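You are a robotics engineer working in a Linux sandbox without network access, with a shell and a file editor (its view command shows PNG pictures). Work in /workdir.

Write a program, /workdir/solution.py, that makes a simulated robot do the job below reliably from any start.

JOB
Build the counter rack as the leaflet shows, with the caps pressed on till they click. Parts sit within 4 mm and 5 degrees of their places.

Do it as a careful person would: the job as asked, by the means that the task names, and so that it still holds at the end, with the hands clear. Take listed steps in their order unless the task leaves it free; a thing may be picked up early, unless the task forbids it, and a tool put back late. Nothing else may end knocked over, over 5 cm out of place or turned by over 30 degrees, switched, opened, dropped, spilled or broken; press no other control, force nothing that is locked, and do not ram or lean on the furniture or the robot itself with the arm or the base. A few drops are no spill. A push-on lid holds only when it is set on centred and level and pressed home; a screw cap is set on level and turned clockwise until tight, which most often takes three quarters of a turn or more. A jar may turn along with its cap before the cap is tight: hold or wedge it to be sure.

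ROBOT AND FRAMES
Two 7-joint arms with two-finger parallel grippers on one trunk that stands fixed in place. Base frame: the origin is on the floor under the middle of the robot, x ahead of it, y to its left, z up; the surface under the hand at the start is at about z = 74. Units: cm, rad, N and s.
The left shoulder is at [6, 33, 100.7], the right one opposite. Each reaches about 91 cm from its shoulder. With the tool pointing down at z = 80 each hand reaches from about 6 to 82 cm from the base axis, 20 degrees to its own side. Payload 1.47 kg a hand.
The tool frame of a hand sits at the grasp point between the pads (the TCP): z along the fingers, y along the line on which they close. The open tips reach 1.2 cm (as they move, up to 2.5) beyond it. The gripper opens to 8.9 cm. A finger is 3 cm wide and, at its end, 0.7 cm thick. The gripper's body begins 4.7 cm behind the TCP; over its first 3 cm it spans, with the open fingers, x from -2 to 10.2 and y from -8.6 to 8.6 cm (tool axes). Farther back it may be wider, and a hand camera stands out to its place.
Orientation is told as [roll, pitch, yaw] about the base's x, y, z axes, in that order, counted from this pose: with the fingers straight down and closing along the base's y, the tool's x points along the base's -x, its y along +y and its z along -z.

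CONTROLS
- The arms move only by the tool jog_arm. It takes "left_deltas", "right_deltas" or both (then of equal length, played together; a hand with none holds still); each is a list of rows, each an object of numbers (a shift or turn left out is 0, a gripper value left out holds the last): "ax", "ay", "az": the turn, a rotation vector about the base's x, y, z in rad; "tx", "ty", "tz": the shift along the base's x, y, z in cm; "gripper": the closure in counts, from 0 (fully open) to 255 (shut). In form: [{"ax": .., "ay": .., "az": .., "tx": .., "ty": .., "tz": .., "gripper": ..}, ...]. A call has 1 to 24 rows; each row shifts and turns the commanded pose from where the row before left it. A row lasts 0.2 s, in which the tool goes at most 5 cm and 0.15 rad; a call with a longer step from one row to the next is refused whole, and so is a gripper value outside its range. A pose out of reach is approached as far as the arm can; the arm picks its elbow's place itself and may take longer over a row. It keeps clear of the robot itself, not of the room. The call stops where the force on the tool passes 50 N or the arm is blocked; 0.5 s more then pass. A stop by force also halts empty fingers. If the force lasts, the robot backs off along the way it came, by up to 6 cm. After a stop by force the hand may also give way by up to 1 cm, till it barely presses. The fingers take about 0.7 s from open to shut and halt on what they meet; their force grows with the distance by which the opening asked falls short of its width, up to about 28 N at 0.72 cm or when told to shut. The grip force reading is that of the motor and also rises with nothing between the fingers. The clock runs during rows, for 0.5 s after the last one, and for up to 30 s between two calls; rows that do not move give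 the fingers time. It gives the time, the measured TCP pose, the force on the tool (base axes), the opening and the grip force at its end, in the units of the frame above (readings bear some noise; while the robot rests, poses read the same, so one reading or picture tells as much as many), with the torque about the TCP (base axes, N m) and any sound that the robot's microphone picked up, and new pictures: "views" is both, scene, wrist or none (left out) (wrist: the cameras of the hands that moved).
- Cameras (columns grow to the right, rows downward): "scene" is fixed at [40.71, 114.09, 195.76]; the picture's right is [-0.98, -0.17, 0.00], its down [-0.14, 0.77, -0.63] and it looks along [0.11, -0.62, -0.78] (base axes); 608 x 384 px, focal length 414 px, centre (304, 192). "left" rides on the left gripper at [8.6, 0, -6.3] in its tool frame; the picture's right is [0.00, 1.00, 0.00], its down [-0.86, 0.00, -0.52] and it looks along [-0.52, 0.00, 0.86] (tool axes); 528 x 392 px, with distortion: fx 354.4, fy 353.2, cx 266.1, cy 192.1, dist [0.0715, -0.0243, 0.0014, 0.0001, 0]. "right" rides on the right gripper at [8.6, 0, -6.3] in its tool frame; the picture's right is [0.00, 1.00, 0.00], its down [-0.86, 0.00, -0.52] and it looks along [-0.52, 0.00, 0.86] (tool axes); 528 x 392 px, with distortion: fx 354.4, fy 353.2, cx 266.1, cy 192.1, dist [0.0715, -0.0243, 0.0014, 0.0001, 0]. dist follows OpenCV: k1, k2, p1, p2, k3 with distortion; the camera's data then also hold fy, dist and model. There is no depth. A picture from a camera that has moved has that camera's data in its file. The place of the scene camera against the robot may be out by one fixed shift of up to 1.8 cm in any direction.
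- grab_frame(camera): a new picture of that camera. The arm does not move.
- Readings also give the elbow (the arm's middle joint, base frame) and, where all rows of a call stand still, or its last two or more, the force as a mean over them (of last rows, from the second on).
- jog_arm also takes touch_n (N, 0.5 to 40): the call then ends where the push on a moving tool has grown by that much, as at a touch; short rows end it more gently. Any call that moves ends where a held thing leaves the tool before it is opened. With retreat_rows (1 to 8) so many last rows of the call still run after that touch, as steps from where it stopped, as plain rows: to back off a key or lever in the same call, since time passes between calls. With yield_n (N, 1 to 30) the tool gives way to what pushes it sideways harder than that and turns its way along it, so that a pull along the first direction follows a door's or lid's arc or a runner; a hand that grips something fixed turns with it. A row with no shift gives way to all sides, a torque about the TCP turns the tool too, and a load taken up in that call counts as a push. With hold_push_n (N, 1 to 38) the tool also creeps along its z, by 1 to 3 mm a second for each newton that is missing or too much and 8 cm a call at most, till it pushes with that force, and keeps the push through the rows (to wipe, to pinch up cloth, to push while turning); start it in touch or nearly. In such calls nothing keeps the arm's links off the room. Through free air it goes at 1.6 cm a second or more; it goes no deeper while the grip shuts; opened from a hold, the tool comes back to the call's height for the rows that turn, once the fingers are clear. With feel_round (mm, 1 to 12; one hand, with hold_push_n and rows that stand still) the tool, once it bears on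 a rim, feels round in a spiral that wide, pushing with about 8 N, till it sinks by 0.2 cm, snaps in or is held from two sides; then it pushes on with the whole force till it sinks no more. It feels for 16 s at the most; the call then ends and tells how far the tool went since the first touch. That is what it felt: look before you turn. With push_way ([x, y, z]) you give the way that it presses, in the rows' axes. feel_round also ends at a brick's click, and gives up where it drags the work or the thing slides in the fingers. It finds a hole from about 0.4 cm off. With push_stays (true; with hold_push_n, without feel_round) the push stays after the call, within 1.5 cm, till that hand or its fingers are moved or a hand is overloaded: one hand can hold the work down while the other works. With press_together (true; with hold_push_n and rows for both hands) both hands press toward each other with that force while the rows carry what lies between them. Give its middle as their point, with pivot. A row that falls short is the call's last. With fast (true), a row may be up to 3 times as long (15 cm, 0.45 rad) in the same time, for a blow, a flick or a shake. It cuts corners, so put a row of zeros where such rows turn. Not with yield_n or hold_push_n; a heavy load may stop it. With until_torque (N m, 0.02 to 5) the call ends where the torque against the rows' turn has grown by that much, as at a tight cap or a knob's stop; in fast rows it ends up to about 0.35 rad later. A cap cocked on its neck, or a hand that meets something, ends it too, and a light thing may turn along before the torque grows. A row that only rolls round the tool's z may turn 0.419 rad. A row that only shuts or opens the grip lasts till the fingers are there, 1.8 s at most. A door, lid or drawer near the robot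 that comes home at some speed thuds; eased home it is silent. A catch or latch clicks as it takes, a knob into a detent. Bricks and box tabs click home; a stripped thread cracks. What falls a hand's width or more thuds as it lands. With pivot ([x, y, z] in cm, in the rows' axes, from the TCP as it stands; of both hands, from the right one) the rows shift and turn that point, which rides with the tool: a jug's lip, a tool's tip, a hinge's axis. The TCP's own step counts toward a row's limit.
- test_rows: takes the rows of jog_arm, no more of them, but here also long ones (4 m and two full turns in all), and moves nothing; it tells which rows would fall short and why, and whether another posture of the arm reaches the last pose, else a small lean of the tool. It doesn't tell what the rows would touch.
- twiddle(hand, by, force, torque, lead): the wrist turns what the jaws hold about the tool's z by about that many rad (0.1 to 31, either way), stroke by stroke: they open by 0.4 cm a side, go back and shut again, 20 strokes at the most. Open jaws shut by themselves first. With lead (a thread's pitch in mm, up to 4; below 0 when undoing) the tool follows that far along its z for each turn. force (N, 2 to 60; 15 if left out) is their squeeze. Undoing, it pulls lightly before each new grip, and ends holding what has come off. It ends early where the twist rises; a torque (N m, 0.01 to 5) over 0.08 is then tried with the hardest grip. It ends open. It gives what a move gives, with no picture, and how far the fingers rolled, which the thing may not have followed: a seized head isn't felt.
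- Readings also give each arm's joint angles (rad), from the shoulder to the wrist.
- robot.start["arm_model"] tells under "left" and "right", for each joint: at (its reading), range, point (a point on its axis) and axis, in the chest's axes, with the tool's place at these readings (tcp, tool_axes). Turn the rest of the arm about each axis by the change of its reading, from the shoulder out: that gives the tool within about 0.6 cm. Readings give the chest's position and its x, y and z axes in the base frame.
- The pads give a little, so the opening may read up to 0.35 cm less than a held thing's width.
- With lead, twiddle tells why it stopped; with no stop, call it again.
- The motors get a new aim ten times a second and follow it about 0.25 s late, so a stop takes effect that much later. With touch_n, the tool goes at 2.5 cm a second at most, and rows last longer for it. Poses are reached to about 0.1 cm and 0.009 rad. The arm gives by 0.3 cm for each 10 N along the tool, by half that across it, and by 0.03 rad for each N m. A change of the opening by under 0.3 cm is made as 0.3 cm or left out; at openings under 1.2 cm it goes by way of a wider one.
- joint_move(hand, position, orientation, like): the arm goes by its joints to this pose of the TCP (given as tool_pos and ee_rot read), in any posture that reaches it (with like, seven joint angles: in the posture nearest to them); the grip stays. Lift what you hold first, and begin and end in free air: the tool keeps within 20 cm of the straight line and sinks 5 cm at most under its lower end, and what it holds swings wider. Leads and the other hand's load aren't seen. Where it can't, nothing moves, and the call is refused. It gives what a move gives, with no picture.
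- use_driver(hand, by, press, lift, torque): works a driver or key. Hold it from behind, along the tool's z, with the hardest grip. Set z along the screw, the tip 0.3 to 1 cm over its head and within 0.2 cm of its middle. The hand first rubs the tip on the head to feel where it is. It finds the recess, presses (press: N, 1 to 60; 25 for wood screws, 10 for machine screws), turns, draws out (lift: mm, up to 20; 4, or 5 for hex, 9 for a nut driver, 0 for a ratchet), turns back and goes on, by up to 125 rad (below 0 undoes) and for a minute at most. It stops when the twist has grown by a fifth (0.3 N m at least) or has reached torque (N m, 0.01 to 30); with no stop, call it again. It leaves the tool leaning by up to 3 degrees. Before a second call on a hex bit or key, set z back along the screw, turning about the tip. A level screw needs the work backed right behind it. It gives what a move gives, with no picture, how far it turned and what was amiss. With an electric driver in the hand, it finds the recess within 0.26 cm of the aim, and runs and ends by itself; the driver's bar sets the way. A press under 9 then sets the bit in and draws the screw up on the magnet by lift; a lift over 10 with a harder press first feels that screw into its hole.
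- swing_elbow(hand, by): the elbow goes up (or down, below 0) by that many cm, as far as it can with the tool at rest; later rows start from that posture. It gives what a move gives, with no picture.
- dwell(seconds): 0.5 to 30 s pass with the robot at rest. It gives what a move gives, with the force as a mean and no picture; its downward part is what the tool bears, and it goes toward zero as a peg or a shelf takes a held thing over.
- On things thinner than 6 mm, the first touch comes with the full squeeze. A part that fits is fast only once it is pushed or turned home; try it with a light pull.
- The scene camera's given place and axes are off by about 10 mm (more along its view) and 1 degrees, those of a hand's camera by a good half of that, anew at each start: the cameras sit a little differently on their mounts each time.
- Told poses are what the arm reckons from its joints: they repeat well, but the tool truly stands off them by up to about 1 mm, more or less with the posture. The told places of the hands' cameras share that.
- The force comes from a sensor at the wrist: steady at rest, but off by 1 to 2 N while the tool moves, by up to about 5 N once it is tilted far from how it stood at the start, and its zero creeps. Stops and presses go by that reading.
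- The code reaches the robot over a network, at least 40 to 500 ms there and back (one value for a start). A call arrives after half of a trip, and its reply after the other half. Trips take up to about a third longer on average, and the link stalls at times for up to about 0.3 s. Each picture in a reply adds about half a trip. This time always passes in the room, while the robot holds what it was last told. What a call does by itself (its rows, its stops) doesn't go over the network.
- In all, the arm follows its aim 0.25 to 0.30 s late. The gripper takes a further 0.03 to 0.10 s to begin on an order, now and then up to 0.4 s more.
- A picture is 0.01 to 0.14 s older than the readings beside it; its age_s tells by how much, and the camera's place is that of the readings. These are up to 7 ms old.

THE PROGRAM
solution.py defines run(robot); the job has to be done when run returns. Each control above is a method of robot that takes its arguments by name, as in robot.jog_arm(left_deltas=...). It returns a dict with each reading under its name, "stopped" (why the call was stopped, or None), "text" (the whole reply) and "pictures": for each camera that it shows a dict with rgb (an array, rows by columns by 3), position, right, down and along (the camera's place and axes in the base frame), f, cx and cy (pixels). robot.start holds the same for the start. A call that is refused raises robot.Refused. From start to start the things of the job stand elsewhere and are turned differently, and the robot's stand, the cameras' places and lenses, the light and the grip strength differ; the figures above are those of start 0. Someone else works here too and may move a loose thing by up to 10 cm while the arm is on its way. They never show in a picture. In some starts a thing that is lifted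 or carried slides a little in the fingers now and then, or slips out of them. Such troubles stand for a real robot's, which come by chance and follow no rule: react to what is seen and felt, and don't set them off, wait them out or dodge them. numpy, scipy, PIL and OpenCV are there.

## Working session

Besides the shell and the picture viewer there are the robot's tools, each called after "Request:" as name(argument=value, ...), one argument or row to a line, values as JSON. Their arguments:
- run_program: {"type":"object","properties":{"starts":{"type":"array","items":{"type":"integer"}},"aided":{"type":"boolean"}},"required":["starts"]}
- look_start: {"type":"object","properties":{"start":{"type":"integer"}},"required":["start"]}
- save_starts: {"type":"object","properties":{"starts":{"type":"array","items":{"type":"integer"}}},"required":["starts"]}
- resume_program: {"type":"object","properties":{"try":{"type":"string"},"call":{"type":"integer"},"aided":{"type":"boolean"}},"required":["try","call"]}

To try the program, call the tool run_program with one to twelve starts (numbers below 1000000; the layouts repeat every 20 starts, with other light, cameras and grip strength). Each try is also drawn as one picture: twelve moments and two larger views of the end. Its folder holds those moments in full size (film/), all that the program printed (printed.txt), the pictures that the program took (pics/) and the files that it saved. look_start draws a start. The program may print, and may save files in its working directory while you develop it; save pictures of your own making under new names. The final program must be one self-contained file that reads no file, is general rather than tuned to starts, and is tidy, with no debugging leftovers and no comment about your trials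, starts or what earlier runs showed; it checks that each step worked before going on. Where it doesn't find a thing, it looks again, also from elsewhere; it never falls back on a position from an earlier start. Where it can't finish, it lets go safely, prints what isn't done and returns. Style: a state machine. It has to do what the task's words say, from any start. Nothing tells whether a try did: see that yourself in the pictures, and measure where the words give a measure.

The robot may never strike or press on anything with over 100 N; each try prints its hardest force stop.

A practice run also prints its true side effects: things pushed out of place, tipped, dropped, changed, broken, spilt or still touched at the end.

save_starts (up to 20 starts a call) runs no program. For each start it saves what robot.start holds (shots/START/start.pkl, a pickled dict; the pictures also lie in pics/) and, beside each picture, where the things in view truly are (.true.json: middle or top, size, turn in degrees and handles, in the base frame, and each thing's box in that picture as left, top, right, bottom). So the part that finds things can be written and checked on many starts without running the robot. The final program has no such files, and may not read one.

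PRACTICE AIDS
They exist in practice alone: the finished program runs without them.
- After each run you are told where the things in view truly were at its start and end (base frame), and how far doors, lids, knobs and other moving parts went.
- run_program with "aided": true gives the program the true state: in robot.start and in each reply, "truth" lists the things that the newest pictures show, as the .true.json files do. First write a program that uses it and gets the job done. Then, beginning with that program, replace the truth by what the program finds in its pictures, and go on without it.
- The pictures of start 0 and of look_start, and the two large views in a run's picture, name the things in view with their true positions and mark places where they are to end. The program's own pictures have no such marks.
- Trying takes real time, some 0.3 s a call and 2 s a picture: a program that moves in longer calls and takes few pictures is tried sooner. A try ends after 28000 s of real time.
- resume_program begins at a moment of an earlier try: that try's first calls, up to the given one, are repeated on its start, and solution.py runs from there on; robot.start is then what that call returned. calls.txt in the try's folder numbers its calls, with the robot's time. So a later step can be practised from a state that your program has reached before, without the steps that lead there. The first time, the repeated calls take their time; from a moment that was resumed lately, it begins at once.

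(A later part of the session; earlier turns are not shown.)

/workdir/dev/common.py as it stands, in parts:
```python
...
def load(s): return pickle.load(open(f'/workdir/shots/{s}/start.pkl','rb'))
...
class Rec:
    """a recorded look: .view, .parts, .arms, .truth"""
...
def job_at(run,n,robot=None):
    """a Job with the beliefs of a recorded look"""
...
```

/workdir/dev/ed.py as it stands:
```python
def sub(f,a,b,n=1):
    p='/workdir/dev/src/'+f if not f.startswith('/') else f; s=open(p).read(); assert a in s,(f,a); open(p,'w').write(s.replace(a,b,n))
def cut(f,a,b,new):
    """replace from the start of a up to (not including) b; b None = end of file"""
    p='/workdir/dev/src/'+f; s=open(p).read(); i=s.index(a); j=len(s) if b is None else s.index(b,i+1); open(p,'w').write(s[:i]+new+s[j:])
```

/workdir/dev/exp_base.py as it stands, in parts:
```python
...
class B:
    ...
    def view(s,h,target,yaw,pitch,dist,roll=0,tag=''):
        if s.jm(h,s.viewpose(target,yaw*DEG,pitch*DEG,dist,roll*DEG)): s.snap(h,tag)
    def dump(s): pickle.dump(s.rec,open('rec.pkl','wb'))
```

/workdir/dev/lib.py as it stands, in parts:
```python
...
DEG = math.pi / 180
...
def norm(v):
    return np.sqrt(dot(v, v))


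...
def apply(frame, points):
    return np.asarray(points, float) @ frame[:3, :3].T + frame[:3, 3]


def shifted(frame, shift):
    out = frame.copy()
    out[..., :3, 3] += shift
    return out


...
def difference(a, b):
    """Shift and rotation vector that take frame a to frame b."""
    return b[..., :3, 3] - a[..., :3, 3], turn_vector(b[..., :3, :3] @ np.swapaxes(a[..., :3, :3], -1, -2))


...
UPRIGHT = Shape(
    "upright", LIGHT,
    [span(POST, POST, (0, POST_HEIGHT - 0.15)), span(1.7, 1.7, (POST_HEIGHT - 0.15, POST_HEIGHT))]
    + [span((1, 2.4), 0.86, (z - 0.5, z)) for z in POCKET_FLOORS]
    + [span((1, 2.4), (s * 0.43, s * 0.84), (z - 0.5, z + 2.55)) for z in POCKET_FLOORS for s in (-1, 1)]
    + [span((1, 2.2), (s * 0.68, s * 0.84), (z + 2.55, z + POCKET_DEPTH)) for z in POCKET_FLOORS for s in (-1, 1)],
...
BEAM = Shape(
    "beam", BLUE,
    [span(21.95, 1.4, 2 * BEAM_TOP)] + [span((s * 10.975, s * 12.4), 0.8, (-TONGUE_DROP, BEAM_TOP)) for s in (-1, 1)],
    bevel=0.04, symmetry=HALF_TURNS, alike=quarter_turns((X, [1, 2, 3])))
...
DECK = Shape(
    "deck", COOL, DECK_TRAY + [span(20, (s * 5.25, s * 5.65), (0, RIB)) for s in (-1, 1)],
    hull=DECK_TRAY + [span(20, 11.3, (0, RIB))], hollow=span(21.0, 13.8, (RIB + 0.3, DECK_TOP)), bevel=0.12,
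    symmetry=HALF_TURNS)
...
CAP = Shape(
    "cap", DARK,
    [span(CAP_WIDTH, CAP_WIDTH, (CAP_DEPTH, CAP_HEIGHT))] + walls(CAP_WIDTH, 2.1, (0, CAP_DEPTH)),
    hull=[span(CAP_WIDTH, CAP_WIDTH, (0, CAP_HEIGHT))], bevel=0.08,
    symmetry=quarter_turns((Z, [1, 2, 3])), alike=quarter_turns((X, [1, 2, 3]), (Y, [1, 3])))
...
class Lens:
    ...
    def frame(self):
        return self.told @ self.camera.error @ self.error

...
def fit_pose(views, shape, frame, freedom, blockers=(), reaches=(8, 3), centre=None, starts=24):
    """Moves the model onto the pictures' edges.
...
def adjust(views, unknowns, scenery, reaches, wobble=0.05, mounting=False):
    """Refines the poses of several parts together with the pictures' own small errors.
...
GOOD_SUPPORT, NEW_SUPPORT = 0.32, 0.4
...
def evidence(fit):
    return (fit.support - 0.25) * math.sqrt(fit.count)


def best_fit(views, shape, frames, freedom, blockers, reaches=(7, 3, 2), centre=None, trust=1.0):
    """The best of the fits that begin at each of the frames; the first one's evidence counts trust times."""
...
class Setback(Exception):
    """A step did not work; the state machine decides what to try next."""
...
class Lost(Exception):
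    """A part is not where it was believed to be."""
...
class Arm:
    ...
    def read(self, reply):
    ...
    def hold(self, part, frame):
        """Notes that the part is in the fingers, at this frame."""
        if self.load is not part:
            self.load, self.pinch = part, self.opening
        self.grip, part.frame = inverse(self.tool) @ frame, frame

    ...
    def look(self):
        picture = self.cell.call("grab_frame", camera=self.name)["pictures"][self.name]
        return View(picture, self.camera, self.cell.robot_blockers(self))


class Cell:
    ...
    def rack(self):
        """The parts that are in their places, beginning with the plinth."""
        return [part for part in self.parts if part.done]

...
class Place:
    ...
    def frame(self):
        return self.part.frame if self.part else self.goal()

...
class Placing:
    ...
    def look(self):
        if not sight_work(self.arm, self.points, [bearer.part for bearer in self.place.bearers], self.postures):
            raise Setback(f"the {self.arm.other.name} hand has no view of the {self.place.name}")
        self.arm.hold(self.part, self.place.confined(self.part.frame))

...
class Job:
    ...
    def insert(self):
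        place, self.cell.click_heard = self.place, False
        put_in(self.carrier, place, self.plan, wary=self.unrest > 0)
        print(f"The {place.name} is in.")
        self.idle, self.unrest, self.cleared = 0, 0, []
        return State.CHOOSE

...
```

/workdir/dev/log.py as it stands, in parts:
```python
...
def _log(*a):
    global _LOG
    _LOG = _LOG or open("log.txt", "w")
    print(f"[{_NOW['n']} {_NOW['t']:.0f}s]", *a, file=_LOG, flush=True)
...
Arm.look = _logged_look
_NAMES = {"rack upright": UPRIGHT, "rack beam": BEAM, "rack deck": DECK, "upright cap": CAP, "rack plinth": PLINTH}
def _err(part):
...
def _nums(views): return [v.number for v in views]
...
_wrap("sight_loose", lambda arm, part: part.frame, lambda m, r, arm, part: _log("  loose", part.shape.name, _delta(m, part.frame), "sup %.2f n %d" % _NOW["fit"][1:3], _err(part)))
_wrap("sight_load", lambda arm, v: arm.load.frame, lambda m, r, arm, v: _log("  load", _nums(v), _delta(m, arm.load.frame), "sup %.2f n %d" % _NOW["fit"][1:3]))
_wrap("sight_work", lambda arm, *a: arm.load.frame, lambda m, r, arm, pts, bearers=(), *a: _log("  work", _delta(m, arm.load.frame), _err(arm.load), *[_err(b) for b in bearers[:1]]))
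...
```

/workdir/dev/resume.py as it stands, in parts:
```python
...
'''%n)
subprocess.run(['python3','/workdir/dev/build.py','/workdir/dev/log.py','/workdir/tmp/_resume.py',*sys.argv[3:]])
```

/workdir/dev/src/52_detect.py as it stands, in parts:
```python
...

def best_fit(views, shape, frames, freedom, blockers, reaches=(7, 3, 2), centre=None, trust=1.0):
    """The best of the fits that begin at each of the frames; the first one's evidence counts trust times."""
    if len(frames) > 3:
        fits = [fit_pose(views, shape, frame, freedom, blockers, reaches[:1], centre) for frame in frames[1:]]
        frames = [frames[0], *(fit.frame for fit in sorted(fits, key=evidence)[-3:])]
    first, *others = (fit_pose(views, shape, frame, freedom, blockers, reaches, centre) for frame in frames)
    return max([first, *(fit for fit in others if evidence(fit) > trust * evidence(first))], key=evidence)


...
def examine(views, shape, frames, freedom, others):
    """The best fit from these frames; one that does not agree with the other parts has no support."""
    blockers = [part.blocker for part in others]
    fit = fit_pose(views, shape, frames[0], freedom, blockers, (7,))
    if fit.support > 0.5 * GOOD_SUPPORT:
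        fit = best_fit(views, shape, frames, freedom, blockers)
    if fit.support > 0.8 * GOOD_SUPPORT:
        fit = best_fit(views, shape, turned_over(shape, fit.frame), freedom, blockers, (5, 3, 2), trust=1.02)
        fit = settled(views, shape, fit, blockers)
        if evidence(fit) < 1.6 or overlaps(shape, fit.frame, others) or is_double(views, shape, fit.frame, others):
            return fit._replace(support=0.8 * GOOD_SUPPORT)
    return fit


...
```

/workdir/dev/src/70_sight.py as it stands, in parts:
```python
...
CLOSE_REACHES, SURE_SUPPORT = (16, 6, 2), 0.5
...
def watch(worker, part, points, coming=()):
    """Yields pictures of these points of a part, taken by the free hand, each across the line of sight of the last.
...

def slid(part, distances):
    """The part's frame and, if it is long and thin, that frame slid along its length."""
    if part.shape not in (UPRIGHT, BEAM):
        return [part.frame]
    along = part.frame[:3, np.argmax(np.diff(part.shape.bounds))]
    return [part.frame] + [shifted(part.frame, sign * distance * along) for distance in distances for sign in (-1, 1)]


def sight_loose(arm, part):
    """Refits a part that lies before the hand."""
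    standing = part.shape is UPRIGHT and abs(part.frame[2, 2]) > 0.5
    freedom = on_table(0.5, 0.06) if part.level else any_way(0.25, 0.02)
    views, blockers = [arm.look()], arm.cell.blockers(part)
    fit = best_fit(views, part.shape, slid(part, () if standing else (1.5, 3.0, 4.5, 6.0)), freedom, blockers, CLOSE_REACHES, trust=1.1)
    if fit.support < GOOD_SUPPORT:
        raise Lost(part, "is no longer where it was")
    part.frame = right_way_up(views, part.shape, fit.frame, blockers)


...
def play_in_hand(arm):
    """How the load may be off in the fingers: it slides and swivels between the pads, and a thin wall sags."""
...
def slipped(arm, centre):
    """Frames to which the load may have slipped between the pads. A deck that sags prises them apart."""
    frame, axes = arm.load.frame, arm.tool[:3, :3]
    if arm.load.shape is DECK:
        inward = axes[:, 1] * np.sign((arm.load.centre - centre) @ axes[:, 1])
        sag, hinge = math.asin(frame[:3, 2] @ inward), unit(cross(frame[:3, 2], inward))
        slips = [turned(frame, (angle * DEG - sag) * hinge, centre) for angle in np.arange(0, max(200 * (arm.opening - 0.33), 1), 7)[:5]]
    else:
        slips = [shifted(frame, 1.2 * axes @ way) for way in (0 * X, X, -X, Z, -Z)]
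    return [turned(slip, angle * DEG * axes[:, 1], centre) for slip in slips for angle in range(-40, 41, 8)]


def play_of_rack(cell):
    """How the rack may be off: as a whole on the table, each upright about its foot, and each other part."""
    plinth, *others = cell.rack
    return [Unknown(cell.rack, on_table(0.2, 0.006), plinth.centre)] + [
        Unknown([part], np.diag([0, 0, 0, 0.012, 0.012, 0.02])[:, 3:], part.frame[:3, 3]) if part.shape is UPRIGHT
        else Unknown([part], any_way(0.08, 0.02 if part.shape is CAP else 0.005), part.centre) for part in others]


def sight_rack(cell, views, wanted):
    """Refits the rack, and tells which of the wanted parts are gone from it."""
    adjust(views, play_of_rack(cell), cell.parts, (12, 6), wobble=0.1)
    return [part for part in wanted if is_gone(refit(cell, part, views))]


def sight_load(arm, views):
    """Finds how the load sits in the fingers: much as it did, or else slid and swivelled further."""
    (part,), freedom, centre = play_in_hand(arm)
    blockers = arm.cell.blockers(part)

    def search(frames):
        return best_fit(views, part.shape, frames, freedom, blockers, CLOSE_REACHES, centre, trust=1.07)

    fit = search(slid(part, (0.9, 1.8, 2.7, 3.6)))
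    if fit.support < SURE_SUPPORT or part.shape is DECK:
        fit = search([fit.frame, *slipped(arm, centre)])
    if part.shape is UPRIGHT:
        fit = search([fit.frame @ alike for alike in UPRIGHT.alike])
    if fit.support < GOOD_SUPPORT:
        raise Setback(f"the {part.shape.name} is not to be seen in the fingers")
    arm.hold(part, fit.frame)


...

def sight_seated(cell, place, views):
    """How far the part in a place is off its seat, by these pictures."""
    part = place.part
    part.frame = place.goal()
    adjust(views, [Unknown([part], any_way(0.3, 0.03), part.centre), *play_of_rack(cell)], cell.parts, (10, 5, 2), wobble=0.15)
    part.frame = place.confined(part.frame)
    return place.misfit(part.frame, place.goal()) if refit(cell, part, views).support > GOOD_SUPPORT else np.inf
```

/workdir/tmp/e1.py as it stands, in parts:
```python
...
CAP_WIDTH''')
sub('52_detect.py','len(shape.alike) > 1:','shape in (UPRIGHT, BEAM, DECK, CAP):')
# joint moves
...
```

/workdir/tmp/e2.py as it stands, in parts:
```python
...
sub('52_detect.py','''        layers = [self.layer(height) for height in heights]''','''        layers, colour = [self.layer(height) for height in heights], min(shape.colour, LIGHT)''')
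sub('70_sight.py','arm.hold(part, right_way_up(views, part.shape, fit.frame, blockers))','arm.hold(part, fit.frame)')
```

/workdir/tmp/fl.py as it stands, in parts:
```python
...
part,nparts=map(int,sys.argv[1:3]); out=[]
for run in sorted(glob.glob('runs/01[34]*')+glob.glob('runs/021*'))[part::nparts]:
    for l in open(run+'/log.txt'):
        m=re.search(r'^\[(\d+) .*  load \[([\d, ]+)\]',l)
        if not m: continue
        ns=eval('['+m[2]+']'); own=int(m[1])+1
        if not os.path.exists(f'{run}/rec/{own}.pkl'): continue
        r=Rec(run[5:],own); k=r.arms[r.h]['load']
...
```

```bash
cd /workdir; export OMP_NUM_THREADS=1 OPENBLAS_NUM_THREADS=1; python3 - <<'E'
import sys; sys.path.insert(0,'dev')
from ed import *
f='70_sight.py'
cut(f,'def slid(part, distances):','def sight_loose','''def slid(shape, frame, step):
    """The frame and, if the shape is long and thin, that frame slid along its length in such steps."""
    along = frame[:3, np.argmax(np.diff(shape.bounds))]
    distances = np.arange(step, 6.5, step) if shape in (UPRIGHT, BEAM) else ()
    return [frame] + [shifted(frame, sign * distance * along) for distance in distances for sign in (-1, 1)]


''')
sub(f,'''    fit = best_fit(views, part.shape, slid(part, () if standing else (1.5, 3.0, 4.5, 6.0)), freedom, blockers, CLOSE_REACHES, trust=1.1)
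''','''    frames = [part.frame] if standing else slid(part.shape, part.frame, 1.5)
    fit = best_fit(views, part.shape, frames, freedom, blockers, CLOSE_REACHES, trust=1.1)
''')
sub(f,'range(-40, 41, 8)','range(-64, 65, 8)')
cut(f,'def sight_load(arm, views):','def sight_seated','''def sight_load(arm, views, own_view):
    """Finds how the load sits in the fingers: much as it did, or else slid and swivelled further."""
    (part,), freedom, centre = play_in_hand(arm)
    blockers = arm.cell.blockers(part)

    def search(frames, more_views=(), trust=1.07):
        return best_fit([*views, *more_views], part.shape, frames, freedom, blockers, CLOSE_REACHES, centre, trust)

    fit = search(slid(part.shape, part.frame, 0.9))
    if fit.support < SURE_SUPPORT or part.shape is DECK:
        fit = search([fit.frame, *slipped(arm, centre)])
        fit = search(slid(part.shape, fit.frame, 0.9))
    if fit.support < GOOD_SUPPORT:
        raise Setback(f"the {part.shape.name} is not to be seen in the fingers")
    if part.shape is UPRIGHT:
        fit = search([fit.frame @ alike for alike in UPRIGHT.alike], [own_view], trust=1.15)
    arm.hold(part, fit.frame)


def sight_work(arm, points, bearers=(), coming=()):
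    """Refits the load together with the parts that are to bear it; tells whether the free hand had a view."""
    cell, views = arm.cell, list(itertools.islice(watch(arm, arm.load, points, coming), 2))
    if views:
        own_view = arm.look()
        if bearers and (gone := sight_rack(cell, views, [cell.rack[0], *bearers])):
            raise Lost(gone[0], "is no longer where it was")
        sight_load(arm, views, own_view)
        adjust([*views, own_view], [play_in_hand(arm), *(play_of_rack(cell) if bearers else ())], cell.parts, (8, 4, 2), wobble=0.15)
        arm.hold(arm.load, arm.load.frame)
    return bool(views)


''')
sub('/workdir/dev/log.py','''lambda arm, v: arm.load.frame, lambda m, r, arm, v: _log("  load", _nums(v),''','''lambda arm, v, o: arm.load.frame, lambda m, r, arm, v, o: _log("  load", _nums(v), o.number,''')
E
python3 dev/build.py
cat > tmp/sl1.py <<'E'
import sys,os,glob,re,time; sys.path.insert(0,'/workdir/dev')
from common import *; import lib as L; from lib import *
np.set_printoptions(precision=2,suppress=True,linewidth=200)
part,nparts=map(int,sys.argv[1:3])
NAMES={"rack upright": UPRIGHT, "rack beam": BEAM, "rack deck": DECK, "upright cap": CAP}
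N=0;T=0
for run in sorted(glob.glob('runs/014*')+glob.glob('runs/021*'))[part::nparts]:
    for l in open(run+'/log.txt'):
        m=re.search(r'^\[(\d+) .*  load \[([\d, ]+)\]',l)
        if not m: continue
        ns=eval('['+m[2]+']'); own=int(m[1])+1
        if not os.path.exists(f'{run}/rec/{own}.pkl'): continue
        j=job_at(run[5:],ns[-1]); arm=j.carrier; cams={}
        if arm is None: continue
        after=Rec(run[5:],own)
        j.cell.parts[:]=[p if p is arm.load else q for p,q in zip(j.cell.parts,after.parts)]
        old=after.parts[j.cell.parts.index(arm.load)].frame
        R=[Rec(run[5:],n,cams) for n in [*ns,own]]; V=[r.view for r in R]
        p=arm.load; t=time.time()
        try: sight_load(arm,V[:-1],V[-1])
        except Setback as e: print(run,own,e); continue
        T+=time.time()-t; N+=1
        s,w=difference(old,p.frame)
        if norm(s)>0.4 or norm(w)>4*DEG:
            tr=[t for r in R for t in r.truth if NAMES.get(t['name']) is p.shape]
            e=lambda f: min(norm(apply(f,p.shape.bounds.mean(1))-t['centre']) for t in tr)
            print(run,own,p.shape.name,s,w/DEG,'err old %.2f new %.2f'%(e(old),e(p.frame)),flush=True)
print(N,T/N)
E
(python3 tmp/sl1.py 0 2 > tmp/o0 2>&1 &  python3 tmp/sl1.py 1 2 > tmp/o1 2>&1; wait); cat tmp/o0 tmp/o1
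```

```text
runs/014_start27 656 cap [-0.16 -0.05 -0.05] [-0.01  7.87 -0.08] err old 0.13 new 0.19
runs/021_start24 46 cap [-0.37 -0.01  1.  ] [-53.19  48.34   0.02] err old 0.21 new 1.04
runs/021_start24 249 beam [ 0.09 -0.45 -0.11] [0.17 0.13 0.34] err old 0.63 new 0.24
runs/021_start24 341 beam [ 0.1   0.73 -0.1 ] [0.11 0.24 0.1 ] err old 0.40 new 1.13
runs/021_start35 142 upright [-0.51 -3.51 -4.13] [-0.11 -0.5  -0.68] err old 5.52 new 0.11
runs/021_start35 172 upright [-0.54 -1.59 -2.08] [-0.17 -0.83 -1.35] err old 2.86 new 0.20
runs/021_start35 660 beam [-0.04  1.54  0.08] [ 0.03 -1.4   0.63] err old 1.38 new 0.18
runs/021_start35 786 deck [-0.09 -0.17  0.38] [-0.71 -1.44 -0.42] err old 0.22 new 0.23
runs/021_start39 82 upright [-0.16 -0.12 -0.19] [  -0.94   -1.1  -179.48] err old 1.69 new 0.07
runs/021_start39 222 upright [-0.1  -0.07  0.08] [   0.52   -1.09 -176.12] err old 0.23 new 1.35
141 0.689499576041039
runs/014_start23 496 beam [ 0.07  0.42 -0.03] [ 0.02  0.18 -0.02] err old 0.45 new 0.05
runs/014_start34 675 cap [-0.17  0.51  1.22] [-47.78  -1.14  -0.41] err old 0.12 new 1.42
runs/021_start25 733 cap [ 0.41 -0.06  0.1 ] [ -0.02 -39.89   0.03] err old 0.21 new 0.19
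runs/021_start25 832 cap [0.15 0.19 0.88] [  0.42 -48.01  -0.14] err old 0.27 new 0.94
runs/021_start37 234 beam [-2.05 -0.56  0.45] [-0.05 -0.11 -0.01] err old 2.13 new 0.10
runs/021_start43 610 beam [ 0.34  0.23 -0.31] [0.14 0.28 0.13] err old 0.14 new 0.44
136 0.6667297272121205
```

```bash
cd /workdir; export OMP_NUM_THREADS=1 OPENBLAS_NUM_THREADS=1; cat > tmp/sl2.py <<'E'
import sys,os,glob,re,time,copy; sys.path.insert(0,'/workdir/dev')
from common import *; import lib as L; from lib import *
np.set_printoptions(precision=2,suppress=True,linewidth=200)
part,nparts=map(int,sys.argv[1:3]); names=sys.argv[3].split(',')
NAMES={"rack upright": UPRIGHT, "rack beam": BEAM, "rack deck": DECK, "upright cap": CAP}
exec(open('tmp/variants.py').read())
out=[]
for run in sorted(glob.glob('runs/01[34]*')+glob.glob('runs/021*'))[part::nparts]:
    for l in open(run+'/log.txt'):
        m=re.search(r'^\[(\d+) .*  load \[([\d, ]+)\]',l)
        if not m: continue
        ns=eval('['+m[2]+']'); own=int(m[1])+1
        if not os.path.exists(f'{run}/rec/{own}.pkl'): continue
        j=job_at(run[5:],ns[-1]); arm=j.carrier; cams={}
        if arm is None: continue
        R=[Rec(run[5:],n,cams) for n in [*ns,own]]; V=[r.view for r in R]; p=arm.load; cell=j.cell
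        tr=[t for r in R for t in r.truth or () if NAMES.get(t['name']) is p.shape]
        if not tr: continue
        e=lambda f: min(norm(apply(f,p.shape.bounds.mean(1))-t['centre']) for t in tr)
        near=norm((p.centre-cell.rack[0].centre)[:2])<17
        if near: sight_rack(cell,V[:-1],[])
        saved=[q.frame for q in cell.parts],[v.error for v in V],[v.camera.error for v in V],arm.grip
        res={'prior':e(p.frame)}
        for nm in names:
            for q,f in zip(cell.parts,saved[0]): q.frame=f
            for v,a,b in zip(V,*saved[1:3]): v.error=a; v.camera.error=b
            arm.grip=saved[3]; t=time.time()
            try:
                globals()[nm](arm,V[:-1],V[-1])
                adjust(V,[play_in_hand(arm),*(play_of_rack(cell) if near else ())],cell.parts,(8,4,2),wobble=0.15)
                res[nm]=e(p.frame)
            except Setback: res[nm]=9.0
            res['t'+nm]=time.time()-t
        out.append((run[5:],own,p.shape.name,res))
pickle.dump(out,open(f'tmp/sl{part}.pkl','wb'))
E
cat > tmp/variants.py <<'E'
def slid0(shape,frame,ds):
    along = frame[:3, np.argmax(np.diff(shape.bounds))]
    return [frame] + [shifted(frame, sign * d * along) for d in (ds if shape in (UPRIGHT,BEAM) else ()) for sign in (-1, 1)]
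def slipped0(arm,centre,most):
    S=slipped(arm,centre); ang=np.tile(np.arange(-64,65,8),len(S)//17)
    return [s for s,a in zip(S,ang) if abs(a)<=most]
def old(arm,views,own):
    (part,), freedom, centre = play_in_hand(arm)
    blockers = arm.cell.blockers(part)
    def search(frames): return best_fit(views, part.shape, frames, freedom, blockers, CLOSE_REACHES, centre, trust=1.07)
    fit = search(slid0(part.shape,part.frame, (0.9, 1.8, 2.7, 3.6)))
    if fit.support < SURE_SUPPORT or part.shape is DECK: fit = search([fit.frame, *slipped0(arm, centre,40)])
    if part.shape is UPRIGHT: fit = search([fit.frame @ alike for alike in UPRIGHT.alike])
    if fit.support < GOOD_SUPPORT: raise Setback()
    arm.hold(part, fit.frame)
def judged(arm,views,own,t1=1.07,t2=1.15):
    (part,), freedom, centre = play_in_hand(arm)
    blockers = arm.cell.blockers(part)
    def search(frames,trust=t1):
        fits=[fit_pose(views,part.shape,f,freedom,blockers,(16,),centre) for f in frames]
        short=[fit_pose(views,part.shape,f.frame,freedom,blockers,(6,2),centre).frame for f in [fits[0],*sorted(fits[1:],key=evidence)[-3:]]]
        first,*others=[fit_pose([*views,own],part.shape,f,freedom,blockers,(8,4,2),centre) for f in short]
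        return max([first, *(fit for fit in others if evidence(fit) > trust * evidence(first))], key=evidence)
    fit = search(slid(part.shape,part.frame,0.9))
    if fit.support < SURE_SUPPORT or part.shape is DECK:
        fit = search([fit.frame, *slipped(arm, centre)])
        fit = search(slid(part.shape,fit.frame,0.9))
    if part.shape is UPRIGHT: fit = search([fit.frame @ alike for alike in UPRIGHT.alike],t2)
    if fit.support < GOOD_SUPPORT: raise Setback()
    arm.hold(part, fit.frame)
new=sight_load
E
cat > tmp/sl3.py <<'E'
import pickle,numpy as np
D=pickle.load(open('tmp/sl0.pkl','rb'))+pickle.load(open('tmp/sl1.pkl','rb'))
K=[k for k in D[0][3] if k[0]!='t']
for sh in ('upright','beam','deck','cap'):
    E=np.array([[d[3][k] for k in K] for d in D if d[2]==sh]); print(sh,len(E),K,'med',np.median(E,0).round(2),'>0.4',(E>0.4).sum(0),'>1',(E>1).sum(0),[round(np.mean([d[3]['t'+k] for d in D if d[2]==sh]),2) for k in K[1:]])
for d in D:
    if max(d[3][k] for k in K[1:])>0.45: print(d[0],d[1],d[2],[round(float(d[3][k]),2) for k in K])
E
time (python3 tmp/sl2.py 0 2 old,new,judged > tmp/o0 2>&1 &  python3 tmp/sl2.py 1 2 old,new,judged > tmp/o1 2>&1; wait); cat tmp/o0 tmp/o1; python3 tmp/sl3.py
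```

```text
Still running in the background as job /tmp/bash_jobs.1000/875b96cecc07 (pid 8901).
```

```bash
cat /tmp/bash_jobs.1000/875b96cecc07/stdout /tmp/bash_jobs.1000/875b96cecc07/stderr
```

```text
upright 89 ['prior', 'old', 'new', 'judged'] med [0.15 0.2  0.2  0.2 ] >0.4 [12  5  3  3] >1 [4 3 1 1] [np.float64(1.04), np.float64(1.42), np.float64(3.15)]
beam 161 ['prior', 'old', 'new', 'judged'] med [0.15 0.16 0.16 0.16] >0.4 [11 10  9 12] >1 [3 5 3 4] [np.float64(0.53), np.float64(0.67), np.float64(0.9)]
deck 141 ['prior', 'old', 'new', 'judged'] med [0.19 0.16 0.16 0.16] >0.4 [20 13 14 15] >1 [3 2 2 6] [np.float64(0.98), np.float64(1.22), np.float64(1.63)]
cap 133 ['prior', 'old', 'new', 'judged'] med [0.18 0.18 0.19 0.17] >0.4 [ 8  8  9 11] >1 [0 0 0 2] [np.float64(0.4), np.float64(0.43), np.float64(0.55)]
013_start0 252 deck [0.39, 0.78, 0.78, 0.91]
013_start18 124 upright [0.13, 0.17, 0.17, 2.78]
013_start18 191 beam [0.2, 1.27, 1.27, 0.25]
013_start18 736 deck [0.35, 9.0, 9.0, 9.0]
014_start21 398 beam [0.06, 0.31, 0.31, 1.41]
021_start24 46 cap [0.2, 0.14, 0.92, 0.21]
021_start24 249 beam [0.14, 0.59, 0.59, 0.58]
021_start24 384 beam [0.21, 0.14, 0.57, 0.14]
021_start35 142 upright [8.74, 5.53, 5.72, 0.18]
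021_start35 172 upright [5.48, 2.83, 0.19, 0.19]
021_start35 469 beam [0.17, 0.38, 0.38, 0.96]
021_start35 660 beam [0.12, 1.34, 0.06, 0.1]
021_start39 82 upright [0.15, 1.63, 0.17, 0.17]
021_start39 664 cap [0.18, 0.23, 0.23, 0.46]
013_start12 222 beam [0.19, 0.67, 0.67, 0.67]
013_start12 231 beam [0.7, 1.12, 1.12, 1.13]
013_start12 436 deck [0.48, 0.44, 0.44, 9.0]
013_start12 442 deck [0.25, 0.24, 0.24, 9.0]
013_start12 517 deck [0.2, 0.51, 0.49, 0.5]
013_start12 548 deck [0.18, 9.0, 9.0, 9.0]
013_start12 578 deck [0.29, 0.2, 0.21, 9.0]
013_start2 185 beam [0.22, 0.93, 0.93, 0.89]
013_start2 367 beam [0.15, 0.48, 0.48, 0.49]
013_start9 161 beam [0.28, 1.14, 1.14, 0.26]
013_start9 284 deck [0.12, 0.48, 0.48, 0.49]
013_start9 350 deck [0.23, 0.4, 0.44, 1.25]
013_start9 451 deck [0.08, 0.55, 0.57, 0.53]
013_start9 536 deck [0.18, 0.07, 0.11, 0.62]
013_start9 1052 cap [0.22, 0.6, 0.6, 0.96]
013_start9 1170 cap [0.19, 0.49, 0.5, 0.12]
013_start9 1181 cap [0.36, 0.35, 0.36, 0.66]
013_start9 1245 cap [0.76, 0.68, 0.68, 0.69]
013_start9 1591 cap [0.59, 0.92, 0.9, 9.0]
013_start9 1597 cap [0.83, 0.97, 0.96, 0.34]
014_start23 594 deck [0.2, 0.45, 0.45, 0.45]
014_start34 432 beam [0.02, 0.03, 0.03, 1.24]
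014_start34 675 cap [0.2, 0.11, 0.11, 9.0]
021_start25 832 cap [0.18, 0.18, 0.23, 0.48]
021_start37 234 beam [5.76, 2.11, 0.12, 0.92]
021_start37 279 beam [2.25, 0.18, 0.18, 1.09]

real	15m24.761s
user	27m37.806s
sys	0m1.513s
```

```bash
cd /workdir; export OMP_NUM_THREADS=1 OPENBLAS_NUM_THREADS=1; cat >> tmp/variants.py <<'E'
_cache={}
def addi(arm,views,own,m1,m2):
    (part,), freedom, centre = play_in_hand(arm)
    blockers = arm.cell.blockers(part)
    def fp(V,f,reaches):
        key=(id(V[0]),V[0].rgb[100,100].tobytes(),len(V),f.tobytes(),reaches)
        if key not in _cache: _cache[key]=fit_pose(V,part.shape,f,freedom,blockers,reaches,centre)
        return _cache[key]
    def search(frames,V=views,margin=m1):
        if len(frames)>3:
            fits=[fp(V,f,(16,)) for f in frames[1:]]
            frames=[frames[0],*(fit.frame for fit in sorted(fits,key=evidence)[-3:])]
        first,*others=[fp(V,f,CLOSE_REACHES) for f in frames]
        return max([first, *(fit for fit in others if evidence(fit) > margin + evidence(first))], key=evidence)
    fit = search(slid(part.shape,part.frame,0.9))
    if fit.support < SURE_SUPPORT or part.shape is DECK:
        fit = search([fit.frame, *slipped(arm, centre)])
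        fit = search(slid(part.shape,fit.frame,0.9))
    if fit.support < GOOD_SUPPORT: raise Setback()
    if part.shape is UPRIGHT: fit = search([fit.frame @ alike for alike in UPRIGHT.alike],[*views,own],m2)
    arm.hold(part, fit.frame)
def a25(*a): addi(*a,.25,.5)
def a40(*a): addi(*a,.4,.5)
def a60(*a): addi(*a,.6,.7)
E
time (python3 tmp/sl2.py 0 2 a25,a40,a60 > tmp/o0 2>&1 &  python3 tmp/sl2.py 1 2 a25,a40,a60 > tmp/o1 2>&1; wait); cat tmp/o0 tmp/o1; python3 tmp/sl3.py
```

```text
upright 89 ['prior', 'a25', 'a40', 'a60'] med [0.15 0.2  0.2  0.2 ] >0.4 [12  3  3  3] >1 [4 1 1 1] [np.float64(1.41), np.float64(0.12), np.float64(0.11)]
beam 161 ['prior', 'a25', 'a40', 'a60'] med [0.15 0.15 0.15 0.15] >0.4 [11  5  5  5] >1 [3 1 1 1] [np.float64(0.68), np.float64(0.24), np.float64(0.23)]
deck 141 ['prior', 'a25', 'a40', 'a60'] med [0.19 0.16 0.16 0.16] >0.4 [20 14 14 14] >1 [3 2 2 2] [np.float64(1.22), np.float64(0.31), np.float64(0.32)]
cap 133 ['prior', 'a25', 'a40', 'a60'] med [0.18 0.18 0.18 0.18] >0.4 [8 7 7 7] >1 [0 0 0 0] [np.float64(0.43), np.float64(0.31), np.float64(0.3)]
013_start0 252 deck [0.39, 0.78, 0.78, 0.78]
013_start18 736 deck [0.35, 9.0, 9.0, 9.0]
021_start35 142 upright [8.74, 5.53, 5.53, 5.53]
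013_start12 222 beam [0.19, 0.67, 0.67, 0.67]
013_start12 231 beam [0.7, 1.12, 1.12, 1.12]
013_start12 517 deck [0.2, 0.49, 0.49, 0.49]
013_start12 548 deck [0.18, 9.0, 9.0, 9.0]
013_start2 185 beam [0.22, 0.93, 0.69, 0.69]
013_start2 367 beam [0.15, 0.48, 0.48, 0.48]
013_start9 284 deck [0.12, 0.48, 0.48, 0.48]
013_start9 451 deck [0.08, 0.57, 0.57, 0.57]
013_start9 1052 cap [0.22, 0.6, 0.6, 0.6]
013_start9 1170 cap [0.19, 0.5, 0.5, 0.5]
013_start9 1245 cap [0.76, 0.68, 0.68, 0.68]
013_start9 1591 cap [0.59, 0.9, 0.9, 0.9]
014_start23 594 deck [0.2, 0.45, 0.45, 0.45]
real	7m53.511s
user	13m55.012s
sys	0m1.733s
```

```bash
cd /workdir; export OMP_NUM_THREADS=1 OPENBLAS_NUM_THREADS=1; python3 - <<'E'
import sys; sys.path.insert(0,'dev')
from ed import *
f='52_detect.py'
sub(f,'centre=None, trust=1.0):','centre=None, margin=0.0):')
sub(f,"the first one's evidence counts trust times.","another has to beat the first one by the margin.")
sub(f,'evidence(fit) > trust * evidence(first)','evidence(fit) > evidence(first) + margin')
sub(f,'trust=1.02)','margin=0.08)')
f='70_sight.py'
sub(f,'trust=1.1)','margin=0.3)')
sub(f,'more_views=(), trust=1.07):','more_views=(), margin=0.35):')
sub(f,'centre, trust)','centre, margin)')
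sub(f,'trust=1.15)','margin=0.55)')
E
grep -n trust dev/src/*.py; python3 dev/build.py; cat dev/src/60_robot.py dev/src/55_motion.py
```

```text
# --------------------------------------------------------------------------------------
# The robot and what it believes about the room
# --------------------------------------------------------------------------------------

ROW_KEYS = ("tx", "ty", "tz", "ax", "ay", "az")
IN_FRONT, OVER_TABLE = (18.0, 120.0), (33.0, 64.0)
BEHIND = np.array([span((-40, -9), 24, (60, 220)), span((-60, -24), 200, (60, 220))])
UNSEEN = np.array([span((24, 110), 220, (TABLE, 97.0)), span((82, 110), 220, (TABLE, 102.0))])


class Setback(Exception):
    """A step did not work; the state machine decides what to try next."""


class Refusal(Setback):
    """The robot would not carry out a call."""


class Lost(Exception):
    """A part is not where it was believed to be."""

    def __init__(self, part, why):
        super().__init__(f"the {part.shape.name} {why}")
        self.part = part


class Arm:
    """One arm: its readings, its load and the calls that move it."""

    def __init__(self, cell, name, kinematics):
        self.cell, self.name, self.kinematics = cell, name, kinematics
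        self.side = np.sign(kinematics.shoulder[1])
        self.camera = Camera()
        self.aim = pose()
        self.load = self.grip = self.pinch = None
        self.way_back = []

    def read(self, reply):
        rotation = Rotation.from_euler("xyz", reply[f"{self.name}_ee_rot"]).as_matrix() @ TOOL_DOWN
        self.tool = pose(reply[f"{self.name}_tool_pos"], rotation)
        self.joints = np.array(reply[f"{self.name}_joint angles"])
        self.force = np.array(reply[f"{self.name}_contact_force"])
        self.opening = float(np.clip(reply[f"{self.name}_opening"], 0, FULL_OPENING))
        shift, spin = difference(self.aim, self.tool)
        if norm(shift) > 0.4 or norm(spin) > 0.03:
            self.aim = self.tool
        if self.load:
            self.load.frame = self.tool @ self.grip

    def hold(self, part, frame):
        """Notes that the part is in the fingers, at this frame."""
        if self.load is not part:
            self.load, self.pinch = part, self.opening
        self.grip, part.frame = inverse(self.tool) @ frame, frame

    @property
    def other(self):
        return next(arm for arm in self.cell.arms if arm is not self)

    @property
    def body(self):
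        """The hand with its load, in the tool frame."""
        return merged([hand_solid(self.opening)] + ([solid(self.grip, self.load.shape.hull)] if self.load else []))

    @property
    def balls(self):
        return link_balls(*self.kinematics.frames(self.joints))[0]

    def play_rows(self, rows, **options):
        return self.cell.call("jog_arm", **{f"{self.name}_deltas": rows}, **options)

    def jog(self, target, touch=5.0, step=1.0):
        """Feels its way along a straight line; tells whether it got to the end without a touch."""
        start = self.aim
        shift, spin = difference(start, target)
        count = math.ceil(max(norm(shift) / step, norm(spin) / (0.04 * step)) - 0.01)
        for first in range(0, count, 24):
            rows = [dict(zip(ROW_KEYS, map(float, np.r_[shift, spin] / count)))] * min(24, count - first)
            self.aim = between(start, target, (first + len(rows)) / count)
            if self.play_rows(rows, touch_n=touch)["stopped"]:
                self.aim = self.tool
                return False
        return True

    def press_down(self, force, **options):
        self.play_rows([{}] * 8, hold_push_n=force, push_way=[0.0, 0.0, -1.0], **options)
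        self.aim = self.tool

    def advance(self, target):
        """Jogs one step further into a tight place, and notes the way back."""
        self.way_back.append(self.aim)
        return self.jog(target)

    def withdraw(self):
        """Goes back to free air by the way that has been noted."""
        while self.way_back:
            self.jog(self.way_back.pop(), touch=15.0, step=2.0)

    def set_opening(self, opening):
        self.play_rows([{"gripper": int(np.clip(round(255 * (1 - opening / FULL_OPENING)), 0, 255))}])

    def let_go(self, room):
        self.load = None
        self.set_opening(self.opening + room)

    def travel(self, goal):
        """Goes to a posture through free air."""
        if np.abs(goal - self.joints).max() < 0.02:
            return
        space, body = self.cell.space(self), self.body
        for clearance in (2.8, 1.2):
            path = find_path(space, body, self.joints, goal, clearance, OVER_TABLE if self.load else IN_FRONT)
            if path:
                break
        else:
            raise Setback(f"there is no free path for the {self.name} arm")
        for posture in path:
            try:
                self.move_straight(posture, 1.5 if self.load else 2.6)
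            except Refusal:
                self.move_straight(posture, CREEP)

    def move_straight(self, goal, longest):
        """A straight move of the joints, in pieces no longer than given."""
        robot_alone = self.cell.space(self, without=self.cell.parts)
        for posture in short_moves(robot_alone, hand_solid(self.opening), self.joints, goal, longest):
            tool = self.kinematics.forward(posture)
            angles = Rotation.from_matrix(tool[:3, :3] @ TOOL_DOWN).as_euler("xyz")
            reply = self.cell.call("joint_move", hand=self.name, position=tool[:3, 3].tolist(),
                                   orientation=angles.tolist(), like=posture.tolist())
            if reply["stopped"] or norm(self.balls - link_balls(*self.kinematics.frames(posture))[0]).max() > 6.0:
                raise Setback(f"the {self.name} arm did not get to its posture")
            self.aim = tool

    def look(self):
        picture = self.cell.call("grab_frame", camera=self.name)["pictures"][self.name]
        return View(picture, self.camera, self.cell.robot_blockers(self))


class Cell:
    """The two arms and the things that they know of."""

    def __init__(self, robot):
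        self.robot = robot
        chest = pose(robot.start["chest position"], np.array(robot.start["chest axes"]).T)
        self.arms = [Arm(self, name, Kinematics(robot.start["arm_model"][name], chest)) for name in ("left", "right")]
        self.columns = np.array([arm.kinematics.shoulder - k * 6 * Z for arm in self.arms for k in range(2, 5)])
        self.parts = []
        self.unseen = [UNSEEN]
        self.click_heard = False
        self.random = np.random.default_rng(0)
        for arm in self.arms:
            arm.read(robot.start)

    def call(self, control, **arguments):
        try:
            reply = getattr(self.robot, control)(**arguments)
        except self.robot.Refused as refusal:
            raise Refusal(f"{control} was refused: {refusal}") from None
        for arm in self.arms:
            if f"{arm.name}_tool_pos" in reply:
                arm.read(reply)
        self.click_heard |= any(sound in reply["text"] for sound in ("snap", "click"))
        for arm in self.arms:
            if arm.load and (arm.opening < 0.5 * arm.pinch or f"({arm.name} hand): the held thing left" in reply["text"]):
                raise Lost(arm.load, "slipped out of the fingers")
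        return reply

    @property
    def rack(self):
        """The parts that are in their places, beginning with the plinth."""
        return [part for part in self.parts if part.done]

    @property
    def free_arms(self):
        return [arm for arm in self.arms if not arm.load]

    def blockers(self, but=None):
        return [part.blocker for part in self.parts if part is not but]

    def space(self, arm, without=(), extra=(), postures=None):
        """What the arm has to keep clear of, with the other arm in the given postures or as it stands."""
        other = arm.other
        parts = [part for part in [*self.parts, *extra] if part is not arm.load and part not in without]
        solids = [solid(*part.blocker) for part in parts] + [solid(pose(), boxes) for boxes in (BEHIND, *self.unseen)]
        balls, radii = [self.columns, other.kinematics.shoulder], [np.full(len(self.columns), 6.5), LINK_RADII[:1]]
        for posture in [other.joints] if postures is None else postures:
            frames = other.kinematics.frames(posture)
            solids.append(solid(frames[2][0], hand_boxes(other.opening)))
            if other.load and other.load not in without:
                solids.append(solid(frames[2][0] @ other.grip, other.load.shape.hull))
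            balls.append(link_balls(*frames)[0])
            radii.append(LINK_RADII)
        return Space(arm.kinematics, merged(solids), np.vstack(balls), np.concatenate(radii))

    def robot_blockers(self, arm):
        """The parts of the robot that may hide something from the arm's camera."""
        return [(arm.tool, grown(finger_boxes(arm.opening)[:8], 0.1)),
                (arm.other.tool, hand_boxes(arm.other.opening)), (pose(), link_cubes(arm.other.balls, 0.85))]


def viewing_tools(eyes, targets, rolls, dip=0.0):
    """Tool poses that put the camera at each eye, looking at its target, for several rolls.

    With a dip, the target shows so far above the picture's middle, away from the fingers.
    """
    along = unit(np.atleast_2d(targets - eyes))[:, None]
    level = unit(cross(along, unit(Z + 0.01 * X)))
    angles = 2 * math.pi * np.arange(rolls)[:, None] / rolls
    right = np.cos(angles) * level + np.sin(angles) * cross(along, level)
    axes = np.stack([right, cross(along, right), np.broadcast_to(along, right.shape)], -1)
    return (pose(np.atleast_2d(eyes)[:, None], axes @ turn(-dip * X)) @ inverse(CAMERA)).reshape(-1, 4, 4)


def go_to_best(arm, tools, costs=0.0, coming=()):
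    """Takes the arm to the cheapest of the tool poses that it can get to; tells whether it did.

    It stays out of the postures that the other arm is coming to.
    """
    space, body = arm.cell.space(arm, postures=[arm.other.joints, *coming]), arm.body
    reach = reach_along(space, tools[:, None], body, arm.joints, space.hand_gaps(tools, body) > 2.5)
    total = reach.costs + costs
    for best in np.argsort(total)[:3]:
        if np.isfinite(total[best]):
            try:
                arm.travel(reach.joints[best])
                return True
            except Setback:
                continue
    return False


def park(arm, coming=()):
    """Takes the arm out of the other one's way."""
    random = arm.cell.random
    spots = random.uniform((34, 38, 108), (50, 58, 124), (24, 3)) * (1, arm.side, 1)
    rotations = turn(np.outer(random.uniform(-math.pi, math.pi, len(spots)), Z)) @ (arm.tool[:3, :3] if arm.load else TOOL_DOWN)
    go_to_best(arm, pose(spots, rotations), coming=coming)


def postures_along(arm, first, tools):
    postures = [first]
    for tool in tools:
        postures.append(arm.kinematics.follow(postures[-1], tool[None], 6)[0][0])
    return postures


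def go_to_start(arm, postures):
    """Takes the arm to the first of the postures, once the other arm has made room for all of them."""
    other = arm.other
    crossed = other.tool[1, 3] * other.side < -5.0
    if crossed or arm.cell.space(other, postures=postures).gaps(other.joints[None], other.body)[0] < 1.0:
        park(other, postures)
    try:
        arm.travel(postures[0])
    except Setback:
        park(other, postures)
        arm.travel(postures[0])
# --------------------------------------------------------------------------------------
# Postures and paths
# --------------------------------------------------------------------------------------

LEVERS = np.array([70.0, 70.0, 50.0, 50.0, 32.0, 32.0, 14.0])
JOINT_COSTS = np.array([0.35, 0.35, 0.3, 0.2, 0.25, 0.2, 0.12])
EASY_LOW, EASY_HIGH = np.array([(-2.85, -1.8, -2.85, 0.7, -2.85, -0.8, -2.85), (2.85, 1.85, 2.85, 2.7, 2.85, 1.9, 2.85)])
CREEP = 0.25
Reach = namedtuple("Reach", "costs joints")


def discomfort(kinematics, joints):
    """Cost of a posture: a low elbow, a stretched arm or a joint near its limit."""
    points = kinematics.frames(joints)[0]
    stretch = norm(points[:, 4] - points[:, 0]) - kinematics.upper - kinematics.fore
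    return (0.04 * (kinematics.upper + points[:, 0, 2] - points[:, 3, 2]) + 1.2 * ramp(stretch, -3.0, 0.0)
            + 1.5 * (1 - ramp(kinematics.slack(joints), 0.1, 0.5)) + 0.3 * ramp(np.abs(joints[:, [0, 2]]), 1.5, 3.0).sum(1))


def best_of_each(index, costs, count):
    """Positions of the cheapest few entries for each value of the index."""
    order = np.lexsort((costs, index))
    order = order[np.isfinite(costs[order])]
    rank = np.arange(len(order)) - np.searchsorted(index[order], index[order])
    return order[rank < count]


def follow_paths(space, paths, anchor, body, joints):
    """From the postures at the anchors of the paths: the least gap on the way, and the first posture."""
    kinematics, gaps = space.kinematics, np.full(len(joints), FAR)
    for steps in (range(anchor + 1, paths.shape[1]), range(anchor - 1, -1, -1)):
        now = joints
        for step in steps:
            before, (now, short) = now, kinematics.follow(now, paths[:, step], 4)
            failed = (short > 0.05) | (kinematics.slack(now) < 0.1) | (np.abs(now - before).max(1) > 0.9)
            gaps = np.where(failed, -FAR, np.minimum(gaps, space.arm_gaps(now, body)))
    return gaps, now


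def reach_along(space, paths, body, present, wanted=None, anchor=-1):
    """For each path of tool poses, its cost and the posture to begin it in.

    The postures are sought at one pose of the path, the anchor, and followed to both of its ends.
    The cheapest are tried first and, where none of them will do, some of all the others.
    """
    kinematics, anchor = space.kinematics, anchor % paths.shape[1]
    wanted = np.arange(len(paths)) if wanted is None else np.nonzero(wanted)[0]
    result = Reach(np.full(len(paths), np.inf), np.zeros((len(paths), 7)))
    index, joints = kinematics.solve(paths[wanted, anchor], 48)
    index, costs = wanted[index], discomfort(kinematics, joints) + np.abs(joints - present) @ JOINT_COSTS
    untried = np.ones(len(index), bool)
    for spread in (1.5, 30.0):
        untried &= np.isinf(result.costs[index])
        keep = best_of_each(index, np.where(untried, costs + spread * np.random.default_rng(0).random(len(costs)), np.inf), 10)
        untried[keep] = False
        gaps = space.arm_gaps(joints[keep], body)
        roomy = best_of_each(index[keep], np.where(gaps > 0.3, costs[keep] - 0.3 * gaps, np.inf), 3)
        keep, gaps = keep[roomy], gaps[roomy]
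        if len(keep):
            on_the_way, first = follow_paths(space, paths[index[keep]], anchor, body, joints[keep])
            gaps = np.minimum(gaps, on_the_way)
            totals = np.where(gaps > 0.3, costs[keep] + 0.3 * (FAR - gaps), np.inf)
            best = best_of_each(index[keep], totals, 1)
            result.costs[index[keep[best]]], result.joints[index[keep[best]]] = totals[best], first[best]
    return result


def postures_between(a, b, spacing=2.5):
    return np.linspace(a, b, int(norm((b - a) * LEVERS) / spacing) + 2)


def find_path(space, body, start, goal, clearance, limits):
    """Postures that lead from start to goal by straight moves of the joints, or None.

    The path keeps its clearance, except near an end that has less. The limits are the least x and
    the greatest distance to either side that the hand may have.
    """
    kinematics, ends, random = space.kinematics, np.array([start, goal]), np.random.default_rng(1)

    def room(joints):
        x, y = kinematics.frames(joints)[2][:, :2, 3].T
        return np.min([space.gaps(joints, body), x - limits[0], limits[1] - np.abs(y)], 0)

    at_ends = room(ends)

    def clear(joints):
        allowed = at_ends - 0.3 + 0.08 * cdist(joints * LEVERS, ends * LEVERS)
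        return room(joints) >= np.minimum(clearance, allowed.min(1))

    def edge_clear(a, b):
        joints = postures_between(a, b)
        return clear(joints[::5]).all() and clear(joints).all()

    if edge_clear(start, goal):
        return [goal]
    nodes, known = ends, {(0, 1): False}
    for spread, stray in ((0.05, 0.0), (0.25, 0.0), (0.1, 8.0), (0.5, 4.0), (0.9, 0.0)):
        line = start + np.clip(random.uniform(-0.3, 1.3, (60, 1)), 0, 1) * (goal - start)
        lifts = random.uniform((-16, -10, 0), (4, 10, 34), (60, 3)) + random.normal(0, stray, (60, 3))
        fresh = kinematics.follow(line, shifted(kinematics.frames(line)[2], lifts), 4)[0] + random.normal(0, spread, (60, 7))
        fresh = np.clip(fresh, kinematics.low + 0.15, kinematics.high - 0.15)
        nodes = np.vstack([nodes, fresh[clear(fresh)]])
        weights = cdist(nodes * LEVERS, nodes * LEVERS) + 25.0
        for (a, b), free in known.items():
            weights[a, b] = weights[b, a] = weights[a, b] if free else np.inf
        for _ in range(250):
            lengths, previous = dijkstra(weights, indices=1, return_predecessors=True)
            if not np.isfinite(lengths[0]):
                break
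            route = [0]
            while route[-1] != 1:
                route.append(previous[route[-1]])
            for a, b in itertools.pairwise(route):
                edge = (min(a, b), max(a, b))
                if edge not in known:
                    known[edge] = edge_clear(nodes[a], nodes[b])
                if not known[edge]:
                    weights[a, b] = weights[b, a] = np.inf
                    break
            else:
                return list(nodes[route[1:]])
    return None


def is_easy(space, body, postures):
    """Whether the postures are well within the arm's ranges and well clear of what is in the space."""
    tools = space.kinematics.frames(postures)[2]
    return (((postures > EASY_LOW) & (postures < EASY_HIGH)).all() and space.gaps(postures, body).min() > 2.5
            and tools[:, 0, 3].max() < 80 and tools[:, 2, 3].max() < 135 and tools[:, 2, 2].max() < 0.3)


def short_moves(space, body, start, goal, longest):
    """The straight move of the joints, cut into pieces that each keep the tool near its own line.

    Where the going is not easy, the arm might take a way of its own over a long piece, so it creeps.
    """
    postures, length = np.linspace(start, goal, 15), np.abs(goal - start).max()
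    places = space.kinematics.frames(postures)[2][:, :3, 3]
    astray = norm(places - np.linspace(places[0], places[-1], 15)).max()
    sink = min(places[0, 2], places[-1, 2]) - places[:, 2].min()
    if length < CREEP or length < longest and astray < 12 and sink < 3 and is_easy(space, body, postures):
        return [goal]
    middle = (start + goal) / 2
    return short_moves(space, body, start, middle, longest) + short_moves(space, body, middle, goal, longest)
```

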